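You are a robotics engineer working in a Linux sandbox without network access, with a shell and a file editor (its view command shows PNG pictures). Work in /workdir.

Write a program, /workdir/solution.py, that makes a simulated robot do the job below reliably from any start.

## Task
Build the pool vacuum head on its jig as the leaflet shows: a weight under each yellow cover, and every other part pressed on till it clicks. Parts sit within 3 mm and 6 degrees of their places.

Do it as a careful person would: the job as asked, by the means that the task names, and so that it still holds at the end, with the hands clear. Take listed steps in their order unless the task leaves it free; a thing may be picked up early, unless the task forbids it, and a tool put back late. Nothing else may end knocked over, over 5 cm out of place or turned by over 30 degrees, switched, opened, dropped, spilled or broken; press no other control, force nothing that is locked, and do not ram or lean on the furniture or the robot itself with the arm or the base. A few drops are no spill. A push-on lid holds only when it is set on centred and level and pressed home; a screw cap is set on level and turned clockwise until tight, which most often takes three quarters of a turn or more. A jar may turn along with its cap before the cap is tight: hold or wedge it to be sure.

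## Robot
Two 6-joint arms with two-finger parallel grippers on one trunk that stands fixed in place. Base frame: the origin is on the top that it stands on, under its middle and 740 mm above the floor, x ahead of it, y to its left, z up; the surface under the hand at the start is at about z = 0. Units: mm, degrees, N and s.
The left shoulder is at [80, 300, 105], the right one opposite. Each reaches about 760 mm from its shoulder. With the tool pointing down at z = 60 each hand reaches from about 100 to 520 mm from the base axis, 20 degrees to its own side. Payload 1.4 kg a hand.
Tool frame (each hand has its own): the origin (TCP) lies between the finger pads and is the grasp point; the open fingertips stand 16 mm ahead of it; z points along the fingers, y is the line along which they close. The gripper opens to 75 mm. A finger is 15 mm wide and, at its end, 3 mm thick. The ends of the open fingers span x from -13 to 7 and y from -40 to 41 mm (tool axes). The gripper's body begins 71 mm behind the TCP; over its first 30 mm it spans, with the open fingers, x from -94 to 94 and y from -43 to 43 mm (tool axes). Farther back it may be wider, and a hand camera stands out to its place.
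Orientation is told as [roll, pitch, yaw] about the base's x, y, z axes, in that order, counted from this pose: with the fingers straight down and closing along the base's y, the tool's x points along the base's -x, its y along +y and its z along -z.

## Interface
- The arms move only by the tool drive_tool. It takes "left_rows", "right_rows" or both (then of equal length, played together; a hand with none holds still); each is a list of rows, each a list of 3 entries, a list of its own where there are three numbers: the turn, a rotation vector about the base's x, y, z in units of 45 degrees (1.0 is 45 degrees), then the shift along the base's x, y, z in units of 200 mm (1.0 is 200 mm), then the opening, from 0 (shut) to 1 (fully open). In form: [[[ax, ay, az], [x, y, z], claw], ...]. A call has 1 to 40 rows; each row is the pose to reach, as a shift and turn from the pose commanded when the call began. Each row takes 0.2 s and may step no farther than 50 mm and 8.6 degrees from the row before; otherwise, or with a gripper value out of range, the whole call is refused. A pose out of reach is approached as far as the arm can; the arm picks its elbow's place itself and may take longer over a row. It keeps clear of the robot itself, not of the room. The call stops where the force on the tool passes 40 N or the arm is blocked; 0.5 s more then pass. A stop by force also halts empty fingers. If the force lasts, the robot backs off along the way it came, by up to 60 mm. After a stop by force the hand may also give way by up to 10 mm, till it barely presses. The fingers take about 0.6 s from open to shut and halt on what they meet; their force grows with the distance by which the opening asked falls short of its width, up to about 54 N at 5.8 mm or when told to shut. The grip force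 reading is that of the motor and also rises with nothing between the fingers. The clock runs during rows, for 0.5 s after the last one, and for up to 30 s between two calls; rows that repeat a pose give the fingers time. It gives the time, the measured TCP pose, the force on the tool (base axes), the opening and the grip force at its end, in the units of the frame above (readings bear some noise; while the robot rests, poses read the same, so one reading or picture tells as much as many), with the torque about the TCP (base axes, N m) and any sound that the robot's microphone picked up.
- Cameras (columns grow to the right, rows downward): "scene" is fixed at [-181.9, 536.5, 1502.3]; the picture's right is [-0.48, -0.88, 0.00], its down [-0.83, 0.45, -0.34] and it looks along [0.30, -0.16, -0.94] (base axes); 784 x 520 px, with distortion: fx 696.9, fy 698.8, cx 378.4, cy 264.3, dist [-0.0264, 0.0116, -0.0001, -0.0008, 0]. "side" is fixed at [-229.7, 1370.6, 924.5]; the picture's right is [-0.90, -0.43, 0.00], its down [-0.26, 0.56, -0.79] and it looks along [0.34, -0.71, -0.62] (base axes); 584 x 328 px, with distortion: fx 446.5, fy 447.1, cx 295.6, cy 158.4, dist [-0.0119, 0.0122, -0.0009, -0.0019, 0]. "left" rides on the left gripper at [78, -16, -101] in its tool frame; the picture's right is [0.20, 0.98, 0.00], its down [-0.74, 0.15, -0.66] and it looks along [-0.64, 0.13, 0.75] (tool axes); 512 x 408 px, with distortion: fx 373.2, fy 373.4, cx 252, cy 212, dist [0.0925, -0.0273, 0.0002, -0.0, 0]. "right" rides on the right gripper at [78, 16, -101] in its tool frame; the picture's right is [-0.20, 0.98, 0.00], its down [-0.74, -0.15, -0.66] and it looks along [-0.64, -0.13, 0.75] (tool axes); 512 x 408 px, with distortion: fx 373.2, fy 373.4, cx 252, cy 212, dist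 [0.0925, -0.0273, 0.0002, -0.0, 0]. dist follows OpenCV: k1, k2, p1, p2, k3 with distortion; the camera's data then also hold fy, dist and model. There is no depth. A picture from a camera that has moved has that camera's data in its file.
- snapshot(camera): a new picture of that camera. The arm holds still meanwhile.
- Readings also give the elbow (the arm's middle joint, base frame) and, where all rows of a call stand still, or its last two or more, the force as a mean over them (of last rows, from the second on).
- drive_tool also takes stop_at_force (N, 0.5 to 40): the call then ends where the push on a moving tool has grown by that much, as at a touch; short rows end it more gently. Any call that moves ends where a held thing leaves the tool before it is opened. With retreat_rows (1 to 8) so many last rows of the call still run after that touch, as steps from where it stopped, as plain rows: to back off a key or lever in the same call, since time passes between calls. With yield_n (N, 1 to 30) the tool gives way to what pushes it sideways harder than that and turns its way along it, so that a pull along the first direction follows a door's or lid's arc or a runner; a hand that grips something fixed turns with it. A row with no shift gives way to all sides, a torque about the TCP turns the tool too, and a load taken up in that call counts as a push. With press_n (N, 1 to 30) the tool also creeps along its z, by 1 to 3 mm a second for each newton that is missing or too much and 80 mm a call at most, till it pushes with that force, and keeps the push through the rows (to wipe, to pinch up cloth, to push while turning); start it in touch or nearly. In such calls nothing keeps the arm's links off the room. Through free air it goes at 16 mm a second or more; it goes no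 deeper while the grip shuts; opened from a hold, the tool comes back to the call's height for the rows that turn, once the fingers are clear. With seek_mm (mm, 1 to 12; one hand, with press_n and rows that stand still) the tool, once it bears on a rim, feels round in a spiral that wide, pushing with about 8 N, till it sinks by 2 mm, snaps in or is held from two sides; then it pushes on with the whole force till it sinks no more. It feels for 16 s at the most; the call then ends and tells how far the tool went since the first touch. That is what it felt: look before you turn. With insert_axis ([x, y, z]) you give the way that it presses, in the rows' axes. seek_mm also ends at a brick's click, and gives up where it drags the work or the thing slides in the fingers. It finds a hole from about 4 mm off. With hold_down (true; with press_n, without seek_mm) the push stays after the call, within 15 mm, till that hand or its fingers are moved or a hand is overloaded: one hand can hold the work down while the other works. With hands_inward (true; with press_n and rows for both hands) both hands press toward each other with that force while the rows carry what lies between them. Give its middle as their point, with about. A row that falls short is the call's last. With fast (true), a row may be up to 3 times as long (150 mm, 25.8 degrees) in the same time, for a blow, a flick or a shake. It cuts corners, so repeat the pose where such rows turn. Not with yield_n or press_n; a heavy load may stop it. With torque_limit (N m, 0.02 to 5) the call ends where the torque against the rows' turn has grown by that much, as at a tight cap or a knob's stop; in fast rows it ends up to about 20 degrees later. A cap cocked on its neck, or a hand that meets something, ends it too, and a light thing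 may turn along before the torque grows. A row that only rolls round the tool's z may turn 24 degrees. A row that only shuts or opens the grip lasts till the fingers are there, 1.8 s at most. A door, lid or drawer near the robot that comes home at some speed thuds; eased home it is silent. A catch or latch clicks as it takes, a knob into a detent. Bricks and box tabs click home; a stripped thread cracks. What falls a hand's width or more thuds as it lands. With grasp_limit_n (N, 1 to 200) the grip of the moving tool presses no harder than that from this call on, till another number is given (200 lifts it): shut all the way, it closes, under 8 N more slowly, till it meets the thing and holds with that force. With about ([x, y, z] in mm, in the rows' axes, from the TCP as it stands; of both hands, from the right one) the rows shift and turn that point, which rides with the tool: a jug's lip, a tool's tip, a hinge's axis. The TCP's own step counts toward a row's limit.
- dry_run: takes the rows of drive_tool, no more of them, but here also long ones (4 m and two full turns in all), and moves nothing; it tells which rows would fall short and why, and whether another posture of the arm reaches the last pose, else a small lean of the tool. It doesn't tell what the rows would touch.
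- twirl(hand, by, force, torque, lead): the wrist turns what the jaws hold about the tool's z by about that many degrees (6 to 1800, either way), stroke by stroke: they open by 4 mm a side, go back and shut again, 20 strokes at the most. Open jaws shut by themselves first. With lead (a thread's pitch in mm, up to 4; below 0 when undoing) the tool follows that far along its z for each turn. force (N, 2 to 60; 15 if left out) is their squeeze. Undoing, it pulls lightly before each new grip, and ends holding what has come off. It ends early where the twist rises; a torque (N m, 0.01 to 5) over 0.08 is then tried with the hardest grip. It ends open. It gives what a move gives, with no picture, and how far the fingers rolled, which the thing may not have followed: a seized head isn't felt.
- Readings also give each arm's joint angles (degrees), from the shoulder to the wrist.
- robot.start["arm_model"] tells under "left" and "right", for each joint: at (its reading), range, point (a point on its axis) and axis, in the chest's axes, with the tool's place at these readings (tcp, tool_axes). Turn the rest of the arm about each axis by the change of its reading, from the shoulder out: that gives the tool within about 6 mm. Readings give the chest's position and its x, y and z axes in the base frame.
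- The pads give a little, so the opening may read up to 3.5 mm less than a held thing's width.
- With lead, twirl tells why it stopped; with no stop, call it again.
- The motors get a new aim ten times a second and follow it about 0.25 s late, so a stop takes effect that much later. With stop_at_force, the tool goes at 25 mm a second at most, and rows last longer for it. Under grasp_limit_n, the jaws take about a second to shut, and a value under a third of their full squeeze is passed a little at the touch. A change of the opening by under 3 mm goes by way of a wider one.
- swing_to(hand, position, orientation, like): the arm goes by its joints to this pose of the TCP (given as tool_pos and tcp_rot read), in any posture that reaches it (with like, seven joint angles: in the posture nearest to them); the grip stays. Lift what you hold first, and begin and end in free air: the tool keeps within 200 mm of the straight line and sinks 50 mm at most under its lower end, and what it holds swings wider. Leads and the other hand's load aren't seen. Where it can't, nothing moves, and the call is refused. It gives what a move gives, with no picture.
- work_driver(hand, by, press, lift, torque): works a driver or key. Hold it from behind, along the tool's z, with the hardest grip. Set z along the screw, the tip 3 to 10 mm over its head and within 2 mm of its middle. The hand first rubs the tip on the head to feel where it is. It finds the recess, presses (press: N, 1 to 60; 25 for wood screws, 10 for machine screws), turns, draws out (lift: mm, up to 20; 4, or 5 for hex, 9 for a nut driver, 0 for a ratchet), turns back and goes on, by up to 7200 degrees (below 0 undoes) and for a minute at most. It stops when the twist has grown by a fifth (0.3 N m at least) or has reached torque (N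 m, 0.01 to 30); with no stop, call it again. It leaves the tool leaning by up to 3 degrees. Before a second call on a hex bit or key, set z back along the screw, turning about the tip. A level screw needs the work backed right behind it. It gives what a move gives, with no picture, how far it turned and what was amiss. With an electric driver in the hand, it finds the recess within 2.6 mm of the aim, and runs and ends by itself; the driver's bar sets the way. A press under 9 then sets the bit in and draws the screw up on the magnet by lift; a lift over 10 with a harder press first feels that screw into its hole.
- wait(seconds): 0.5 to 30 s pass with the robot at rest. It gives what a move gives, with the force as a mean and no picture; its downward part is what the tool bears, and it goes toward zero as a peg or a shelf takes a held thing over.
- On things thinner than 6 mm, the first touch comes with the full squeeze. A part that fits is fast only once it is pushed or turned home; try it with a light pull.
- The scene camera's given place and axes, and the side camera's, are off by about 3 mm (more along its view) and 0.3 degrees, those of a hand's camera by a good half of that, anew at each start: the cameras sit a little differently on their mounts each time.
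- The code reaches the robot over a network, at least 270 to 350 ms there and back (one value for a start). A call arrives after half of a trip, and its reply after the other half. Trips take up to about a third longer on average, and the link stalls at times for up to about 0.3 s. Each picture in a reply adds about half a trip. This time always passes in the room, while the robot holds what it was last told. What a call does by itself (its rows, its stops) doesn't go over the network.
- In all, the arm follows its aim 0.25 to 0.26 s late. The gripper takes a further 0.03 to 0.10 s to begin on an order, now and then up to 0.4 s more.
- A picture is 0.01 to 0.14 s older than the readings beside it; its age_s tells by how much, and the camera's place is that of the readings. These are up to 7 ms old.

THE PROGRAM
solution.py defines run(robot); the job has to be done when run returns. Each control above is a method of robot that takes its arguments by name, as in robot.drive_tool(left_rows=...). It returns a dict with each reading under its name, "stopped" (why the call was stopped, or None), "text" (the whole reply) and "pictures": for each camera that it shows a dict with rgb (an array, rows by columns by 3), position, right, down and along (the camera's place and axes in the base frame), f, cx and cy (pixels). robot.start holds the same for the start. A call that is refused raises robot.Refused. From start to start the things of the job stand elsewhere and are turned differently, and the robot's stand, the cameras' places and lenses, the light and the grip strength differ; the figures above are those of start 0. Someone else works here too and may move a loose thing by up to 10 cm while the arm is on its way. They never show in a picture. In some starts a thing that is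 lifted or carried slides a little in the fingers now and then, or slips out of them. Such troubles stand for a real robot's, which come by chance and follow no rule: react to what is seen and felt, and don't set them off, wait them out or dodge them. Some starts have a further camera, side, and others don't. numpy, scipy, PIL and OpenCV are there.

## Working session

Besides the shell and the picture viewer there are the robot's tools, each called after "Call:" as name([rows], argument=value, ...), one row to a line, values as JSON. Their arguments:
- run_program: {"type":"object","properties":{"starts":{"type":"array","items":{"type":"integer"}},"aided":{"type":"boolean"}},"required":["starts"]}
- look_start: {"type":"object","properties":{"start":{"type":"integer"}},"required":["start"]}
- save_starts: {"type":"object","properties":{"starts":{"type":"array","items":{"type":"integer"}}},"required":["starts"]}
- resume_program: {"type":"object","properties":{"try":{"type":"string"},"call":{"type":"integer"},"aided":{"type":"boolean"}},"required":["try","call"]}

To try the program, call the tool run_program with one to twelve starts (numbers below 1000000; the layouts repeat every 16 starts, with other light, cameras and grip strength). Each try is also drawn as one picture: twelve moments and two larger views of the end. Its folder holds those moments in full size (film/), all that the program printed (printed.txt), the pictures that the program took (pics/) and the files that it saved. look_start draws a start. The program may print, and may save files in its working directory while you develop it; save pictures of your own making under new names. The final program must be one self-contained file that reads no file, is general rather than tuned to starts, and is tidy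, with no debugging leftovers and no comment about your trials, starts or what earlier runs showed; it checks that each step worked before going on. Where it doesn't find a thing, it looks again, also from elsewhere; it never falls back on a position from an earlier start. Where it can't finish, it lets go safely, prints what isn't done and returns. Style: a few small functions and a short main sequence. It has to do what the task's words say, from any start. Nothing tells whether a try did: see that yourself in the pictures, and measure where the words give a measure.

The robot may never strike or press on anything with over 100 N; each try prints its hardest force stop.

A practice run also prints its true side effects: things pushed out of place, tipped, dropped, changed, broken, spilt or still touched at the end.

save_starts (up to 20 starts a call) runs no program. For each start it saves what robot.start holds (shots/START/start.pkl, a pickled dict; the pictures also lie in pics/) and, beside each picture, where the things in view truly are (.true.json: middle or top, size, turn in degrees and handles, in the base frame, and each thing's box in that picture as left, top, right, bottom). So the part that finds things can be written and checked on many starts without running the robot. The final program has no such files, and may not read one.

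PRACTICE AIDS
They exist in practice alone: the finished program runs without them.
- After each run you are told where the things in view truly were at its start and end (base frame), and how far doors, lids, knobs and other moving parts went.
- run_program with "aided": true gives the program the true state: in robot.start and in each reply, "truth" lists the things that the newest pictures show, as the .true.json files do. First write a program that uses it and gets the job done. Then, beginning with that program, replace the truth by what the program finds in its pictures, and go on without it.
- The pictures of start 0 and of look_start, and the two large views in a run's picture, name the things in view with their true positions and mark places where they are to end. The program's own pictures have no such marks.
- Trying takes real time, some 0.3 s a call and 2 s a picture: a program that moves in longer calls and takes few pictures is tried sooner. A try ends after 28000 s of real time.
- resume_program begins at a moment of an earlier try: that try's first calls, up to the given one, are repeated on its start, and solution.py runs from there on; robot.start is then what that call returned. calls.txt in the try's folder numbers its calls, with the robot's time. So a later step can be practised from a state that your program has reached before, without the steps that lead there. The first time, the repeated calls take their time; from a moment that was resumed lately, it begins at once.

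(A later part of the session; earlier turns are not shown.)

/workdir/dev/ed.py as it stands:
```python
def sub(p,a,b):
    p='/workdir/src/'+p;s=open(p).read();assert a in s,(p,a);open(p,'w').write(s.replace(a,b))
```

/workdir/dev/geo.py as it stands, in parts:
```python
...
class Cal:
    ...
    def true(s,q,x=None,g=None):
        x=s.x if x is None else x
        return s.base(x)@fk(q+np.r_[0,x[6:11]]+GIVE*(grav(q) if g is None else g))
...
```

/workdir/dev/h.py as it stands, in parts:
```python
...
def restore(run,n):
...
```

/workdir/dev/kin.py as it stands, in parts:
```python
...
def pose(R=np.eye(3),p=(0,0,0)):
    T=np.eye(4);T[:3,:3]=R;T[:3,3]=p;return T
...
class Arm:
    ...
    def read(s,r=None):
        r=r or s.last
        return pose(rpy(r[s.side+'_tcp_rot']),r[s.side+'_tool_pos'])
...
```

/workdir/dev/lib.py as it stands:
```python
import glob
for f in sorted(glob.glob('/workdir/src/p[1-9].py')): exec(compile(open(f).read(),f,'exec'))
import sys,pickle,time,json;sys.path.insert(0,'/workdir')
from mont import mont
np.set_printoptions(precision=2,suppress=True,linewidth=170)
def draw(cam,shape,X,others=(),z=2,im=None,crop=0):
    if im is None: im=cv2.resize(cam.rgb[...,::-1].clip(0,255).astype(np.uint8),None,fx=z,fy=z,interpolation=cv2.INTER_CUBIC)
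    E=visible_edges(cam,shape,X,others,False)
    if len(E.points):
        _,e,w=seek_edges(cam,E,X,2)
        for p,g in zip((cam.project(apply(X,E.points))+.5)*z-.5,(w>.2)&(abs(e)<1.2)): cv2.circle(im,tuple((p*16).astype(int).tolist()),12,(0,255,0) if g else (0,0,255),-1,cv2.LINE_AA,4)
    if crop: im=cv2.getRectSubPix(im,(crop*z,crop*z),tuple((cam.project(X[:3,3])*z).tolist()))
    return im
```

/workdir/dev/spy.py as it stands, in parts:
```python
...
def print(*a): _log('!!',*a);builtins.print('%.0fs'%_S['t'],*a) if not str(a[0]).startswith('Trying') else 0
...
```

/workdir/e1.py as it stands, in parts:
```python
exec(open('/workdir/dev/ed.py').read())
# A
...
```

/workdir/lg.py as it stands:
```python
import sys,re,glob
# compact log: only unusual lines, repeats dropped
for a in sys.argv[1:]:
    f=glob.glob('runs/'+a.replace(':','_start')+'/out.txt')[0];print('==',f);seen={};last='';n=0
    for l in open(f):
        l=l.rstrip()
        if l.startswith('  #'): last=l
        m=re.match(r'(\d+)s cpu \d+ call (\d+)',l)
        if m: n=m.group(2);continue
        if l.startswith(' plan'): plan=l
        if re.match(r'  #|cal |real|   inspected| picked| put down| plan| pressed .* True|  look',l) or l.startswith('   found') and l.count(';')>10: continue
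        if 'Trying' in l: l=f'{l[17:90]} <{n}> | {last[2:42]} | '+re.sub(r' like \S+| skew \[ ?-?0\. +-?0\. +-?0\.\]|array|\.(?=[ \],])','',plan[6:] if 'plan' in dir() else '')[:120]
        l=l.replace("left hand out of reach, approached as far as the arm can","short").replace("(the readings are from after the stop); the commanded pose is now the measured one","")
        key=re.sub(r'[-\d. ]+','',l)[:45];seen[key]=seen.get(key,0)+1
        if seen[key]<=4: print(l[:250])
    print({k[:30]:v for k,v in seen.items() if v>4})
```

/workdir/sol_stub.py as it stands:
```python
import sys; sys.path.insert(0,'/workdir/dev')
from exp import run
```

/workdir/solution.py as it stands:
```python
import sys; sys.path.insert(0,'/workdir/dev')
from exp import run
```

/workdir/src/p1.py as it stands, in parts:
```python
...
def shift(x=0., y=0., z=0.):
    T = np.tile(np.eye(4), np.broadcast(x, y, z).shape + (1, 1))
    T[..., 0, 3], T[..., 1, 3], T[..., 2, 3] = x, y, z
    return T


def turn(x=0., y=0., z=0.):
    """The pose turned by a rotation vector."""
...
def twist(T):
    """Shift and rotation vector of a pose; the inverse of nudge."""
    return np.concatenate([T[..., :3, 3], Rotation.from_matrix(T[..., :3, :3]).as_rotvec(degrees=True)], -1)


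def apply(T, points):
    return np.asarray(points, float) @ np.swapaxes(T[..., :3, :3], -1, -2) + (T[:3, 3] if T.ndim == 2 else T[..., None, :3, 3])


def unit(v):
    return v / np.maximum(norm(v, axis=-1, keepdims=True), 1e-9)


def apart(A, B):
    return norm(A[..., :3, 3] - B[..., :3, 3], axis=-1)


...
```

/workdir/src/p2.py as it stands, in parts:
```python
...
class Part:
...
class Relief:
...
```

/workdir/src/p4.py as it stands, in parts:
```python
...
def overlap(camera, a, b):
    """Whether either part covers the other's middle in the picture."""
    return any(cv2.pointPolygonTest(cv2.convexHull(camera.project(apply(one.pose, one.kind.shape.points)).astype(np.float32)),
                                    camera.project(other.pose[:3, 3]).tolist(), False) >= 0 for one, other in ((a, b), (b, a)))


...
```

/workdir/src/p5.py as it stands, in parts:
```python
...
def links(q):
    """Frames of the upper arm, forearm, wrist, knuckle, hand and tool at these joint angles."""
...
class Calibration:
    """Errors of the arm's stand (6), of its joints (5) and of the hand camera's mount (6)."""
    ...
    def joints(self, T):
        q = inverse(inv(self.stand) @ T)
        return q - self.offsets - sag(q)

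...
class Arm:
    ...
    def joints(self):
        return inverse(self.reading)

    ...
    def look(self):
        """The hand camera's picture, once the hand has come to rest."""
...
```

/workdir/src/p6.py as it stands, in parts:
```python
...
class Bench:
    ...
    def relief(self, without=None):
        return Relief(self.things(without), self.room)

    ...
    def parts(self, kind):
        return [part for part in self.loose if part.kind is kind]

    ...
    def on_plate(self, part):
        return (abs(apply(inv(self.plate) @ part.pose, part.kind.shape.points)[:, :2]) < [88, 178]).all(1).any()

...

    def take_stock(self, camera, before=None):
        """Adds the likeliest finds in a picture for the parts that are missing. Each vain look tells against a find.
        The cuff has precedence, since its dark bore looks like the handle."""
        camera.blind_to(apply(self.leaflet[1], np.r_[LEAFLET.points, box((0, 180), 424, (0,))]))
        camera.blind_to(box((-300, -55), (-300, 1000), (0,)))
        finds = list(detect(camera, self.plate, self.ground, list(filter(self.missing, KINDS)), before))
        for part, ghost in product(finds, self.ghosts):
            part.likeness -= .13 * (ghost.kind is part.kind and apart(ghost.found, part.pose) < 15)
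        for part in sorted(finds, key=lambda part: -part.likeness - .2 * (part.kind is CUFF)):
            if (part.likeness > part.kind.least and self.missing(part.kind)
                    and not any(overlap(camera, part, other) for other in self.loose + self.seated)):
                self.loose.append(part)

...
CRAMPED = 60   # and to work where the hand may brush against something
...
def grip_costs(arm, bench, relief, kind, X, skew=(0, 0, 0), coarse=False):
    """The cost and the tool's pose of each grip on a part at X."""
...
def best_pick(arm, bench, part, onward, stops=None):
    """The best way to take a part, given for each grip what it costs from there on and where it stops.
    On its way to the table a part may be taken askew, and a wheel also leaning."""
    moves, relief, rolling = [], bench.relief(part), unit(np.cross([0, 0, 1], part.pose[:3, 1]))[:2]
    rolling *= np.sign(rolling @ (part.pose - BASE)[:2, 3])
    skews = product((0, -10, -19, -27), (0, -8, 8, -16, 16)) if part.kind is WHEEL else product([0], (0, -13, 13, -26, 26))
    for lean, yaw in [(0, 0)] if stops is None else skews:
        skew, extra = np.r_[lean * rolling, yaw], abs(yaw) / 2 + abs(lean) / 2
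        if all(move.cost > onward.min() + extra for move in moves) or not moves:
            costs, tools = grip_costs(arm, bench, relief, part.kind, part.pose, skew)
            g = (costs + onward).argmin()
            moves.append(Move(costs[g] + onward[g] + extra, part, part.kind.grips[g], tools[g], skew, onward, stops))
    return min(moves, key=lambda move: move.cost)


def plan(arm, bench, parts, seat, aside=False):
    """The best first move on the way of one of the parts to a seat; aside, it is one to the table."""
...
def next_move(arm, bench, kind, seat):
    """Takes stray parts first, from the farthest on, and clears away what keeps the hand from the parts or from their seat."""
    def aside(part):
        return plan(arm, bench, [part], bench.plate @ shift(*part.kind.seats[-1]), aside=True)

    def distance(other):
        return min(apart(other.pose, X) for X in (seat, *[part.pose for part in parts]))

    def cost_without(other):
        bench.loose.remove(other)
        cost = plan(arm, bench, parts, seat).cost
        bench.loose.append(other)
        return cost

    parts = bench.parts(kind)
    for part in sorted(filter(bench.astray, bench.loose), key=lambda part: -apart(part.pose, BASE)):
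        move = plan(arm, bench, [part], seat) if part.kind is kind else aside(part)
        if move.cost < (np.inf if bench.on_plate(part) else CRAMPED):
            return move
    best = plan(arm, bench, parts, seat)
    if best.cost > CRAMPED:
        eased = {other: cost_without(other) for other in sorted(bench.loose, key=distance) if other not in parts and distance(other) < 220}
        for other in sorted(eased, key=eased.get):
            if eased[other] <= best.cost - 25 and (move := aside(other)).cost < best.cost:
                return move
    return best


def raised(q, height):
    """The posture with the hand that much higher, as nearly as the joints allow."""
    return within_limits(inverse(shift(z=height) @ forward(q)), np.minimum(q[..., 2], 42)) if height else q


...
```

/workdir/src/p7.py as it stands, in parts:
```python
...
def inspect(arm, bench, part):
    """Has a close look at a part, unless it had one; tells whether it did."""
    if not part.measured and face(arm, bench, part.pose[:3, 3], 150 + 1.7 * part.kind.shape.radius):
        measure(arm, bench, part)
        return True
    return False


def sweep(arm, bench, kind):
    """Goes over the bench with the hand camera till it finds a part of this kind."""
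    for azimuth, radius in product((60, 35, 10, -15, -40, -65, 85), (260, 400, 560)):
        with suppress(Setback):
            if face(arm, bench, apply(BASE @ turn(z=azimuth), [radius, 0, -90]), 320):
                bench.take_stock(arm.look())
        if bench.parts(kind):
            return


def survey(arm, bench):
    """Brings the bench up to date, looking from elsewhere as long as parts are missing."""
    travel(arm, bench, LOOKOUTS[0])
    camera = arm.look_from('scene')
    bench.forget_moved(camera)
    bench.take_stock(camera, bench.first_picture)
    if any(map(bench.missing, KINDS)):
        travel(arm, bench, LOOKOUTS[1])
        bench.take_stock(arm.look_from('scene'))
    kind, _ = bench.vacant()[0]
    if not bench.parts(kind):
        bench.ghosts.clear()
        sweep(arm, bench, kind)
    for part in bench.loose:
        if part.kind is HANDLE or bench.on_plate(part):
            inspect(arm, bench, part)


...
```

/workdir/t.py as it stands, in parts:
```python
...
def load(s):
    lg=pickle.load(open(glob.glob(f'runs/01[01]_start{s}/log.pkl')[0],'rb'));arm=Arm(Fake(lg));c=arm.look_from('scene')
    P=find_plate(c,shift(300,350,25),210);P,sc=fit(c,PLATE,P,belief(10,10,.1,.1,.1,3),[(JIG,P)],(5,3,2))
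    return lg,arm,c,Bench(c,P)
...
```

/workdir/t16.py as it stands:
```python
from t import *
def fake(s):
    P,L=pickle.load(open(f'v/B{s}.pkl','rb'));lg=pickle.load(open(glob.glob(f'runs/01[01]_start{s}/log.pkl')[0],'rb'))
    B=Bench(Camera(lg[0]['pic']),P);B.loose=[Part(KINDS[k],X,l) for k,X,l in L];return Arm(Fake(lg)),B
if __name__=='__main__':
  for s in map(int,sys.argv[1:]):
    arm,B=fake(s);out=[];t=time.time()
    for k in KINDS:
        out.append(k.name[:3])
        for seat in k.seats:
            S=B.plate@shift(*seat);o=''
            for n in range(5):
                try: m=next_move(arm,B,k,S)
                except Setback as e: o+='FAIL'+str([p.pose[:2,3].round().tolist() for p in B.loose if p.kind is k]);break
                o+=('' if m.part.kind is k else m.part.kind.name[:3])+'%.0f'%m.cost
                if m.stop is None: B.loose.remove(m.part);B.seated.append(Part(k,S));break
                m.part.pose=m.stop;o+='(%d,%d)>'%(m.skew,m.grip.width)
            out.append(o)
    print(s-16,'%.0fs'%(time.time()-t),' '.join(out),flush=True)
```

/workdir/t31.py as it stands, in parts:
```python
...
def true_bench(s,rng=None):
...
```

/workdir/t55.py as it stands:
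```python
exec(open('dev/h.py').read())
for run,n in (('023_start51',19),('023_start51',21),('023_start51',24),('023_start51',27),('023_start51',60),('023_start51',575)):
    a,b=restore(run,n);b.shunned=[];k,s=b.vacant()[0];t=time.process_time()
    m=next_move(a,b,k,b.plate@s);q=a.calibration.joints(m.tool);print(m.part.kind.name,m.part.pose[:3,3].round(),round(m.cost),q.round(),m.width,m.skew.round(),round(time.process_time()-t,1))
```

```bash
cd /workdir; cat > e2.py <<'E'
exec(open('/workdir/dev/ed.py').read())
sub('p6.py',"move.cost < (np.inf if bench.on_plate(part) else CRAMPED)","move.cost < (np.inf if bench.on_plate(part) else 2 * CRAMPED)")
sub('p6.py','def take_stock(self, camera, before=None):','def take_stock(self, camera, before=None, wanted=None):')
sub('p6.py','''        The cuff has precedence, since its dark bore looks like the handle."""''','''        The cuff has precedence, since its dark bore looks like the handle; a good find of the wanted kind ousts others."""''')
sub('p6.py','''(part.kind is CUFF)):
''','''(part.kind is CUFF)):
            if part.kind is wanted and part.likeness > .6:
                self.loose = [other for other in self.loose if other.kind is wanted or not overlap(camera, part, other)]
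''')
sub('p7.py','''    """Goes over the bench with the hand camera till it finds a part of this kind."""''','''    """Goes over the bench with the hand camera till a close look shows a part of this kind."""''')
sub('p7.py','''                bench.take_stock(arm.look())
        if bench.parts(kind):
            return
''','''                bench.take_stock(arm.look(), wanted=kind)
            if any(inspect(arm, bench, part) for part in bench.parts(kind)):
                return
    bench.ghosts.clear()
''')
sub('p7.py','''        bench.ghosts.clear()
        sweep(''','''        sweep(''')
E
python e2.py; python t55.py; cp sol_stub.py solution.py
```

```text
wheel [551. 761.  15.] 88 [-40.  59.  55.  14. 107.  38.] 38.0 [0. 0. 0.] 9.1
wheel [551. 761.  15.] 88 [-40.  59.  55.  14. 107.  38.] 38.0 [0. 0. 0.] 9.4
wheel [543. 778.  15.] 88 [-42.  61.  52.  15. 107.  38.] 38.0 [0. 0. 0.] 10.0
wheel [538. 784.  15.] 88 [-43.  61.  51.  16. 107.  38.] 38.0 [0. 0. 0.] 9.5
wheel [522. 809.  15.] 91 [-47.  64.  44.  20. 100.  36.] 38.0 [0. 0. 0.] 9.1
wheel [534. 563.  13.] 89 [-35.  48.  63.  42.  70.   4.] 38.0 [ 0. -0.  0.] 17.7
```

```bash
cd /workdir; (python t31.py 16 17 18 19 20 21 22 23 > v/d1.txt 2>&1 &) ; timeout 570 python t31.py 24 25 26 27 28 29 30 31 > v/d2.txt 2>&1; sleep 5; cat v/d1.txt v/d2.txt | cut -c1-420
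```

```text
0 58s wei whe49(0,38)>whe24(0,38)>whe23(0,38)>1 1 2 2 cov 2 4 4 26(0,42)>3 whe 1 1 2 3 2 7 4 4 hos 4 han 37(0,28)>13
1 119s wei 1 3 7 35(-13,28)>2 cov 3 5 4 9 whe 2 2 3 4 4 13[J34] han35(0,28)>50[J40](16L,38)>2 hos20(0,38)>hos20(0,38)>FAIL[[629.0, 715.0]] hos 3 han 13
2 58s wei 1 1 2 31(0,28)>2 cov 1 3 4 9 whe 1 2 2 2 3 29(0,38)>6 28(0,38)>3 32(0L,14)>2 hos 4 han 67(0,28)>37(0,28)>13
3 46s wei whe101[J37](0,38)>whe41(0,38)>1 1 2 7 cov 2 4 6 16 whe 2 2 2 2 2 6 4 5 hos 4 han 68(0,28)>40(0,28)>12
4 26s wei 1 1 9 30(0,28)>1 cov 3 7 8 33(13,42)>3 whe 2 2 3 3 4 7 5 5 hos 3 han 33(0,28)>12
5 33s wei 3 4 8 49(-13,56)>1 cov 2 3 3 41(13,42)>3 whe 2 2 2 5 4 4 6 21(0,38)>2 hos 4 han 39(0,28)>13
8 68s wei 1 1 6 27(0,28)>3 cov 2 4 3 7 whe 2 2 3 han31(0,28)>4 4 8 28(0,38)>3 29(0,38)>2 hos 4 han 13
9 66s wei whe25(0,38)>1 2 3 7 cov 1 4 4 48(26,42)>3 whe 1 2 2 3 8 25(0,38)>6 25(0,38)>3 30(0L,14)>2 hos 4 han 37(0,28)>12
10 54s wei whe23(0,38)>han39(0,28)>1 2 2 3 cov 1 5 4 45(-26,42)>3 whe 2 2 3 3 4 8 27<e44,J93>(0,38)>3 27(0,38)>2 hos 4 han 16
11 50s wei whe31(0,38)>2 2 10 29(0,28)>1 cov 1 3 3 5 whe 1 2 2 3 4 8 6 25(-8,14)>2 hos 3 han 60(0,28)>37(0,28)>12
12 31s wei 1 2 2 8 cov 2 5 5 11 whe 2 2 2 3 3 8 6 28(0,38)>2 hos 4 han 35(0,28)>13
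13 18s wei 1 2 2 7 cov 2 3 3 10 whe 2 2 2 3 4 8   hos 3 han 37(0,28)>13
14 24s wei 1 2 6 14 cov 1 3 5 53(0,70)>3 whe 2 3 2 3 3 6 5 5 hos 13 han 32(0,28)>12
15 38s wei whe25(0,38)>1 2 8 8 cov 1 5 4 34(13,42)>3 whe 2 2 3 3 4 4 4 39[J40](8,38)>2 hos 4 han 14
```

```bash
cd /workdir; cat > t58.py <<'E'
from t31 import *
a,b=true_bench(17)
p=max(b.parts(WHEEL),key=lambda p:apart(p.pose,BASE));print(p.pose[:3].round(2),b.plate[:3,3].round(),a.calibration.stand[:3,3].round())
b.loose=[p]
for lean,yaw in product((0,-10,-19,-27),(0,-8,8,-16,16)):
    rolling=unit(np.cross([0, 0, 1], p.pose[:3, 1]))[:2];rolling*=np.sign(rolling @ (p.pose - BASE)[:2, 3])
    c,t=grip_costs(a,b,b.relief(p),WHEEL,p.pose,np.r_[lean*rolling,yaw]);g=c.argmin()
    if np.isfinite(c[g]): print(lean,yaw,WHEEL.grips[g].width,c[g].round(),a.calibration.joints(t[g]).round())
E
python t58.py; mkdir -p /tmp/old; mv src src_new; cp -r src_bak4 src; echo OLD; python t58.py; rm -r src; mv src_new src; cat v/d1.txt | tail -2
```

```text
[[ -0.93  -0.36   0.   629.22]
 [  0.36  -0.93   0.   714.54]
 [  0.     0.     1.    19.2 ]] [319. 353.  25.] [6. 1. 1.]
OLD
[[ -0.93  -0.36   0.   629.22]
 [  0.36  -0.93   0.   714.54]
 [  0.     0.     1.    19.2 ]] [319. 353.  25.] [6. 1. 1.]
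5 33s wei 3 4 8 49(-13,56)>1 cov 2 3 3 41(13,42)>3 whe 2 2 2 5 4 4 6 21(0,38)>2 hos 4 han 39(0,28)>13
6 35s wei 1 2 4 26(0,28)>2 cov 3 5 7 29(0,42)>3 whe 1 2 3 4 3 4 7 40[J39](-8L,14)>2 hos 5 han 35(0,28)>11
```

```bash
cd /workdir; cat > t59.py <<'E'
from t31 import *
a,b=true_bench(17);a.calibration=Calibration();b.loose=[];b.room=Relief([])
print('axle off radial:',list(range(0,91,15)))
for r in (680,690,700,710,720,730):
    o=[]
    for off in range(0,91,15):
        X=BASE@turn(z=40)@shift(r,0,19.2-105)@turn(z=90+off);p=Part(WHEEL,X);best=(np.inf,)
        rolling=unit(np.cross([0, 0, 1], p.pose[:3, 1]))[:2];rolling*=np.sign(rolling @ (p.pose - BASE)[:2, 3])
        for lean,yaw in product((0,-10,-19,-27),(0,-8,8,-16,16)):
            c,t=grip_costs(a,b,b.room,WHEEL,p.pose,np.r_[lean*rolling,yaw]);g=c.argmin();best=min(best,(c[g]+abs(yaw)/2+abs(lean)/2,lean,yaw,WHEEL.grips[g].width,a.calibration.joints(t[g])[2]))
        o.append('%3.0f(%d,%d,%d,J%d)'%best if len(best)>1 else 'inf')
    print(r,*o)
E
python t59.py; python - <<'E'
import json,numpy as np
for s in (1,6,15,5):
  T=json.load(open(f'/workdir/shots/{s}/pics/000_scene.true.json'));T=T if isinstance(T,list) else T['things']
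  for t in T:
    c=np.array(t['centre'])[:2]-[60,300]
    if 'wheel' in t['name'] and np.hypot(*c)>660: print(s,t['centre'],round(np.hypot(*c)),'az',np.degrees(np.arctan2(c[1],c[0])).round(),t['yaw'],t['tilt'])
E
grep -n "wheel at \[6" runs/019_start33/out.txt runs/01[57]_start33/out.txt | cut -c1-200 | head
```

```text
axle off radial: [0, 15, 30, 45, 60, 75, 90]
680   9(0,0,38,J42)  10(0,0,38,J46)  11(0,0,38,J51)  13(0,0,38,J41)   8(0,0,14,J40)   3(0,0,14,J51)   3(0,0,14,J55)
690  16(-10,0,38,J42)  12(0,0,38,J44)  12(0,0,38,J44)  15(0,0,38,J43)  11(0,8,14,J42)   5(0,0,14,J44)   3(0,0,14,J49)
700  23(0,8,38,J35)  16(0,0,38,J41)  15(0,0,38,J44)  20(0,-8,38,J41)  16(0,16,14,J41)   7(0,0,14,J41)   6(0,0,14,J47)
710  31(-10,16,38,J39)  25(0,8,38,J34)  21(0,0,38,J34)  31(0,-16,38,J34)  94(0,-16,38,J31)  14(0,8,14,J36)   9(0,0,14,J38)
720  88(0,16,38,J35)  81(0,0,38,J35)  80(0,0,38,J35)  88(0,-16,38,J35) inf  36(-27,16,14,J37)  24(-10,8,14,J33)
730 inf inf inf inf inf 103(-27,16,14,J32)  34(-27,16,14,J38)
1 [625.0, 711.0, 18.0] 699 az 36.0 72.0 10
1 [490.0, 818.0, 18.0] 673 az 50.0 -71.0 10
1 [641.0, 647.0, 18.0] 677 az 31.0 -1.0 10
6 [602.0, 750.0, 18.0] 704 az 40.0 148.0 10
15 [562.0, 757.0, 18.0] 679 az 42.0 53.0 10
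5 [486.0, 826.0, 18.0] 677 az 51.0 -47.0 10
```

```bash
cd /workdir; cat > t58.py <<'E'
from t31 import *
def best(a,b,rel,p):
    rolling=unit(np.cross([0, 0, 1], p.pose[:3, 1]))[:2];rolling*=np.sign(rolling @ (p.pose - BASE)[:2, 3]);o=(np.inf,)
    for lean,yaw in product((0,-10,-19,-27),(0,-8,8,-16,16)):
        c,t=grip_costs(a,b,rel,WHEEL,p.pose,np.r_[lean*rolling,yaw]);g=c.argmin();o=min(o,(c[g].round()+abs(yaw)/2+abs(lean)/2,lean,yaw,WHEEL.grips[g].width,a.calibration.joints(t[g]).round().tolist()))
    return o
for a,b in (true_bench(17),restore('019_start33',30),restore('019_start33',9000 if 0 else 600)):
    p=max(b.parts(WHEEL),key=lambda p:apart(p.pose,BASE));L=inv(a.calibration.stand@BASE)@p.pose;b.shunned=[]
    print(p.pose[:2,3].round(),p.measured,'r',norm(L[:2,3]).round(),'off',(np.degrees(np.arctan2(L[1,1],L[0,1])-np.arctan2(L[1,3],L[0,3]))%180).round(),a.calibration.offsets.round(1),twist(inv(BASE)@a.calibration.stand@BASE).round(1))
    for rel in (Relief([]),b.room,b.relief(p)): print('  ',best(a,b,rel,p))
E
python t58.py; python lg.py 019:33 | head -20 | cut -c1-200
```

```text
== runs/019_start33/out.txt
  call 132 {'stopped': 'stopped in row 22 (left hand): the held thing left the tool; the commanded pose is now the measured one'} F [2.0, 1.2, 0.9] at [360.7, 481.6, 110.0]
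the weight slipped out. <117> | #122 m_wei 0.59/5 [0.2 0.1 0.5] [ 0.2 -1 | weight at [596 -30   6] cost 30 w 28 q [ 35  59  49  32 108  21] stop (([123, 659,   7]), ([0, 0, 1]))
   found wei [379 465  32] 0.65;
no place to look from. <535> | #537 m_whe 0.85/4 [-0.2  4.  -2. ] [-4.4 | handle at [520 621  66] cost 33 w 28 q [-35  38  59  43  90  -0] stop (([290,  36,  68]), ([0, 0, 1]))
no place to look from. <540> | #537 m_whe 0.85/4 [-0.2  4.  -2. ] [-4.4 | handle at [520 621  66] cost 33 w 28 q [-35  38  59  43  90  -0] stop (([290,  36,  68]), ([0, 0, 1]))
no place to look from. <543> | #537 m_whe 0.85/4 [-0.2  4.  -2. ] [-4.4 | handle at [520 621  66] cost 33 w 28 q [-35  38  59  43  90  -0] stop (([290,  36,  68]), ([0, 0, 1]))
no place to look from. <546> | #537 m_whe 0.85/4 [-0.2  4.  -2. ] [-4.4 | handle at [520 621  66] cost 33 w 28 q [-35  38  59  43  90  -0] stop (([290,  36,  68]), ([0, 0, 1]))
!! Not fitted: 2 x wheel, 1 x hose cuff, 1 x handle
{'noplacetolookfrom<>|#m_whe/[][': 20}Traceback (most recent call last):
  File "/workdir/t58.py", line 7, in <module>
    for a,b in (true_bench(17),restore('019_start33',30),restore('019_start33',9000 if 0 else 600)):
                               ^^^^^^^
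NameError: name 'restore' is not defined
```

```bash
cd /workdir; sed -i "1a exec(open('dev/h.py').read().split('\\\\n',1)[1])" t58.py; sed -i 's/9000 if 0 else 600/535/' t58.py; python t58.py
```

```text
[629. 715.] False r 700.0 off 33.0 [ 0.   0.   0.  -2.4  0.   0. ] [ 5.5  0.8  0.  -0.   0.7  0.3]
   (np.float64(15.0), 0, 0, 38, [-35.0, 63.0, 44.0, 18.0, 103.0, 39.0])
   (inf,)
   (inf,)
[627. 714.] False r 702.0 off 31.0 [ 0.  -0.2  0.  -1.6  0.3 -2.1] [-2.2  2.7 -0.1 -0.  -0.8  0.1]
   (np.float64(16.0), 0, 0, 38, [-35.0, 66.0, 42.0, 18.0, 102.0, 40.0])
   (inf,)
   (inf,)
[627. 714.] False r 702.0 off 31.0 [ 0.  -0.2  0.  -1.6  0.3 -2.1] [-2.2  2.7 -0.1 -0.  -0.8  0.1]
   (np.float64(16.0), 0, 0, 38, [-35.0, 66.0, 42.0, 18.0, 102.0, 40.0])
   (inf,)
   (inf,)
```

```bash
cd /workdir; cat >> dev/h.py <<'E'
def limiting(a,g,o,rel,m=.5):
    tool=a.calibration.tool(g);finger = FINGER_DOTS + np.multiply.outer(o, [[0, .5, 0]])
    for name,dots,r,below in [('f',apply(tool,np.concatenate([finger, finger * [1, -1, 1]], -2)),2,.5),('h',apply(tool,HAND_DOTS),12,8)]+[('l',apply(fr,d),40,38) for fr,d in zip(links(g),LINK_DOTS)]:
        h=dots[:,2]-rel.at(dots,r+m)-below;print('   ',name,h.min().round(1),dots[h.argmin()].round(),end='')
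    print()
E
cat > t60.py <<'E'
exec(open('dev/h.py').read())
a,b=restore('019_start33',535);print(b.plate[:3,3].round(),b.leaflet[1][:3,3].round(),twist(b.leaflet[1])[5].round(1))
q=np.array([-35.0, 66.0, 42.0, 18.0, 102.0, 40.0]);limiting(a,q,46,b.room);limiting(a,raised(q,45),46,b.room)
print([(p.kind.name,p.pose[:3,3].round()) for p in b.loose])
E
python t60.py
```

```text
[318. 355.  25.] [528. 351.   0.] 0.5
    f -0.2 [604. 721.   0.]    h -115.3 [593. 554.  29.]    l 108.0 [228. 417. 187.]    l 137.7 [480. 594. 194.]    l 103.2 [529. 628. 150.]
    f 42.5 [596. 716.  43.]    h -59.1 [585. 549.  72.]    l 123.8 [221. 413. 203.]    l 180.2 [390. 531. 259.]    l 145.8 [521. 623. 193.]
[('wheel', array([627., 714.,  19.])), ('handle', array([520., 621.,  66.])), ('wheel', array([644., 650.,  19.])), ('hose cuff', array([453., 410.,  34.]))]
```

View /workdir/runs/019_start33/pics/000_scene.png

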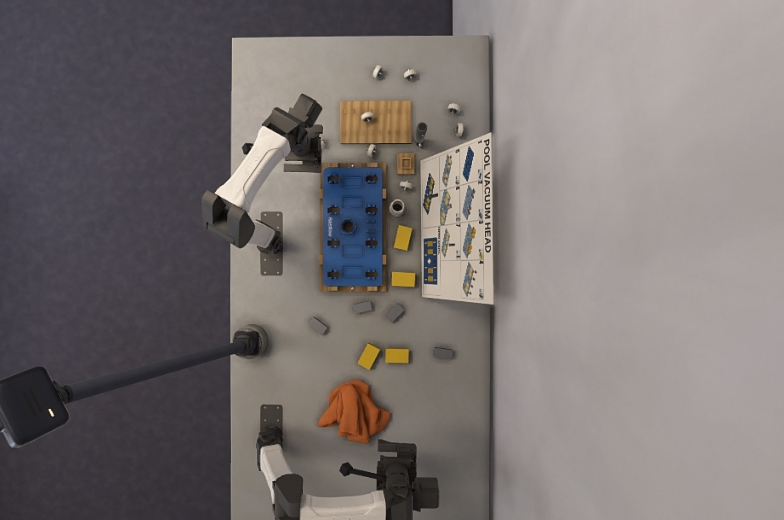

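```bash
cd /workdir; cat > t60.py <<'E'
exec(open('dev/h.py').read())
a,b=restore('019_start33',535);b.shunned=[];p=b.loose[0]
rolling=unit(np.cross([0, 0, 1], p.pose[:3, 1]))[:2];rolling*=np.sign(rolling @ (p.pose - BASE)[:2, 3])
for lean,yaw in product((0,-10,-19),(0,-8,8,-16,16,-24,24,-32,32)):
    c,t=grip_costs(a,b,Relief([]),WHEEL,p.pose,np.r_[lean*rolling,yaw]);g=c.argmin();q=a.calibration.joints(t[g])
    if np.isfinite(c[g]):
        print(lean,yaw,WHEEL.grips[g].width,c[g].round(),q.round(),grip_costs(a,b,b.room,WHEEL,p.pose,np.r_[lean*rolling,yaw])[0].min().round(),end='');limiting(a,q,WHEEL.grips[g].width+8,b.room)
E
python t60.py | cut -c1-150
```

```text
0 0 38 16.0 [-35.  66.  42.  18. 102.  40.] inf    f 3.5 [606. 720.   4.]    h -113.0 [594. 553.  32.]    l 108.5 [228. 417. 188.]    l 140.2 [481. 59
0 -8 38 16.0 [-37.  66.  42.  17.  94.  34.] inf    f 3.5 [607. 723.   4.]    h -76.4 [572. 559.  32.]    l 109.2 [224. 422. 188.]    l 139.5 [471. 60
0 8 38 18.0 [-33.  68.  37.  22. 110.  46.] inf    f 3.5 [605. 718.   4.]    h -149.7 [617. 550.  32.]    l 102.0 [234. 413. 181.]    l 141.7 [493. 58
0 -16 38 18.0 [-38.  67.  40.  18.  86.  28.] inf    f 3.5 [609. 725.   4.]    h -36.3 [552. 568.  32.]    l 104.7 [222. 428. 184.]    l 148.8 [464. 6
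0 16 38 80.0 [-30.  69.  36.  22. 121.  51.] inf    f 3.3 [605. 715.   4.]    h -206.6 [644. 551.  21.]    l 91.5 [190. 377. 154.]    l 112.0 [507. 56
0 -24 38 31.0 [-40.  71.  32.  23.  78.  23.] 31.0    f 3.5 [611. 727.   4.]    h 9.0 [532. 613.  17.]    l 92.5 [221. 435. 172.]    l 149.8 [460. 635
0 -32 38 78.0 [-41.  69.  38.  16.  72.  19.] 78.0    f 3.3 [614. 729.   4.]    h -10.1 [503. 606.   7.]    l 98.6 [217. 437. 178.]    l 139.6 [449. 6
-10 0 38 18.0 [-34.  66.  42.  18. 108.  43.] inf    f 3.0 [606. 719.   3.]    h -139.9 [608. 550.  28.]    l 108.1 [231. 413. 187.]    l 138.0 [488. 
-10 -8 38 16.0 [-35.  66.  41.  18. 101.  34.] inf    f 4.3 [606. 722.   5.]    h -102.6 [584. 555.  25.]    l 107.7 [228. 417. 187.]    l 140.1 [482.
-10 8 38 25.0 [-32.  70.  33.  25. 116.  48.] inf    f 3.3 [604. 716.   4.]    h -177.2 [630. 549.  27.]    l 89.5 [189. 380. 152.]    l 125.9 [503. 5
-10 -16 38 15.0 [-37.  66.  43.  16.  93.  29.] inf    f 4.0 [608. 724.   4.]    h -65.6 [563. 562.  26.]    l 109.5 [224. 422. 189.]    l 138.6 [471.
-10 -24 38 17.0 [-38.  67.  38.  19.  86.  21.] 19.0    f 5.3 [610. 727.   6.]    h -21.8 [541. 573.  23.]    l 103.4 [223. 426. 183.]    l 150.2 [468
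-10 -32 38 23.0 [-40.  70.  33.  22.  78.  16.] 24.0    f 5.1 [612. 729.   6.]    h 2.4 [507. 602.  10.]    l 94.1 [222. 434. 173.]    l 150.1 [462. 6
-19 0 38 31.0 [-33.  70.  32.  26. 111.  45.] inf    f 2.9 [605. 717.   3.]    h -153.2 [617. 550.  31.]    l 94.5 [236. 414. 174.]    l 143.4 [413. 5
-19 -8 38 22.0 [-34.  69.  35.  23. 103.  37.] inf    f 3.8 [606. 720.   4.]    h -112.4 [592. 553.  29.]    l 99.2 [232. 417. 178.]    l 144.7 [488. 
-19 8 38 82.0 [-30.  70.  35.  23. 122.  53.] inf    f 1.7 [605. 714.   2.]    h -211.2 [647. 550.  23.]    l 90.2 [191. 377. 153.]    l 112.4 [508. 5
-19 -16 38 20.0 [-36.  69.  35.  23.  96.  28.] inf    f 4.8 [607. 724.   5.]    h -75.2 [567. 560.  26.]    l 99.8 [229. 421. 179.]    l 145.2 [481. 
-19 -24 38 21.0 [-38.  68.  36.  21.  88.  24.] 80.0    f 4.3 [609. 726.   5.]    h -31.5 [547. 569.  26.]    l 100.0 [225. 427. 179.]    l 152.3 [471
-19 -32 38 28.0 [-39.  71.  30.  25.  81.  15.] 29.0    f 5.4 [612. 729.   6.]    h 3.6 [509. 599.  12.]    l 90.9 [225. 432. 170.]    l 151.6 [349. 5
```

```bash
cd /workdir; cat > e3.py <<'E'
exec(open('/workdir/dev/ed.py').read())
sub('p6.py',"product((0, -10, -19, -27), (0, -8, 8, -16, 16))","product((0, -10, -19, -27), (0, -8, 8, -16, 16, -24, 24, -32, 32))")
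E
python e3.py; cat > t61.py <<'E'
exec(open('dev/h.py').read())
import sys
rng=np.random.default_rng(int(sys.argv[1]))
a,b=restore('019_start33',535);b.shunned=[];c0=a.calibration.stand.copy();L=b.loose[:]
b.loose=[p for p in L if p.kind is not HANDLE]
for trial in range(5):
    e=Calibration.USUAL+rng.normal(size=17)*Calibration.SPREAD*np.r_[.3,.3,.5,.5,.5,0,np.ones(11)]
    a.calibration=Calibration(e);a.calibration.stand=c0@a.calibration.stand;o=[]
    for p,yaw in ((L[0],72),(L[2],-1)):
        p.pose=shift(*p.pose[:3,3])@turn(z=yaw-90+rng.normal()*2);t=time.process_time()
        m=plan(a,b,[p],b.plate@shift(*WHEEL.seats[-1]));o+=[round(m.cost) if m.cost<1e9 else 'inf',m.grip.width,m.skew.round(),a.calibration.joints(m.tool).round(),'%.0fs |'%(time.process_time()-t)]
    print(*o,flush=True)
E
(python t61.py 1 > v/d1.txt 2>&1 &); python t61.py 2; sleep 8; cat v/d1.txt
```

```text
64 38 [  0.  -0. -24.] [-39.  68.  35.  21.  83.  21.] 10s | 53 38 [ -0. -10.   8.] [-32.  64.  39.  27.  81. -25.] 10s |
91 38 [ -9.   3. -32.] [-39.  67.  37.  21.  84.  24.] 9s | 54 38 [  0. -10.   8.] [-31.  64.  38.  29.  85. -19.] 10s |
91 38 [-10.   3. -32.] [-39.  69.  37.  19.  80.  26.] 10s | 52 38 [  1. -10.   0.] [-32.  67.  35.  29.  74. -22.] 9s |
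90 38 [-10.   3. -32.] [-39.  69.  34.  23.  85.  22.] 10s | 49 38 [ -1. -10.   8.] [-33.  65.  38.  30.  80. -20.] 9s |
62 38 [  0.  -0. -24.] [-39.  67.  37.  22.  82.  25.] 9s | 52 38 [ -0. -10.   8.] [-33.  67.  33.  33.  76. -20.] 10s |
62 38 [  0.  -0. -24.] [-38.  69.  33.  23.  85.  21.] 10s | 51 38 [ -0. -10.   8.] [-33.  67.  33.  31.  74. -23.] 10s |
63 38 [  0.  -0. -24.] [-39.  69.  36.  22.  81.  24.] 10s | 49 38 [ -1. -10.   8.] [-33.  66.  37.  29.  76. -26.] 10s |
63 38 [  0.  -0. -24.] [-39.  68.  36.  22.  82.  22.] 10s | 51 38 [  0. -10.   8.] [-33.  66.  34.  31.  78. -21.] 10s |
91 38 [-10.   3. -32.] [-39.  68.  37.  20.  80.  19.] 10s | 54 38 [  0. -10.   8.] [-32.  65.  38.  28.  80. -24.] 10s |
92 38 [ -9.   3. -32.] [-40.  70.  35.  19.  78.  22.] 10s | 58 38 [  0. -10.   8.] [-33.  69.  30.  32.  76. -19.] 11s |
```

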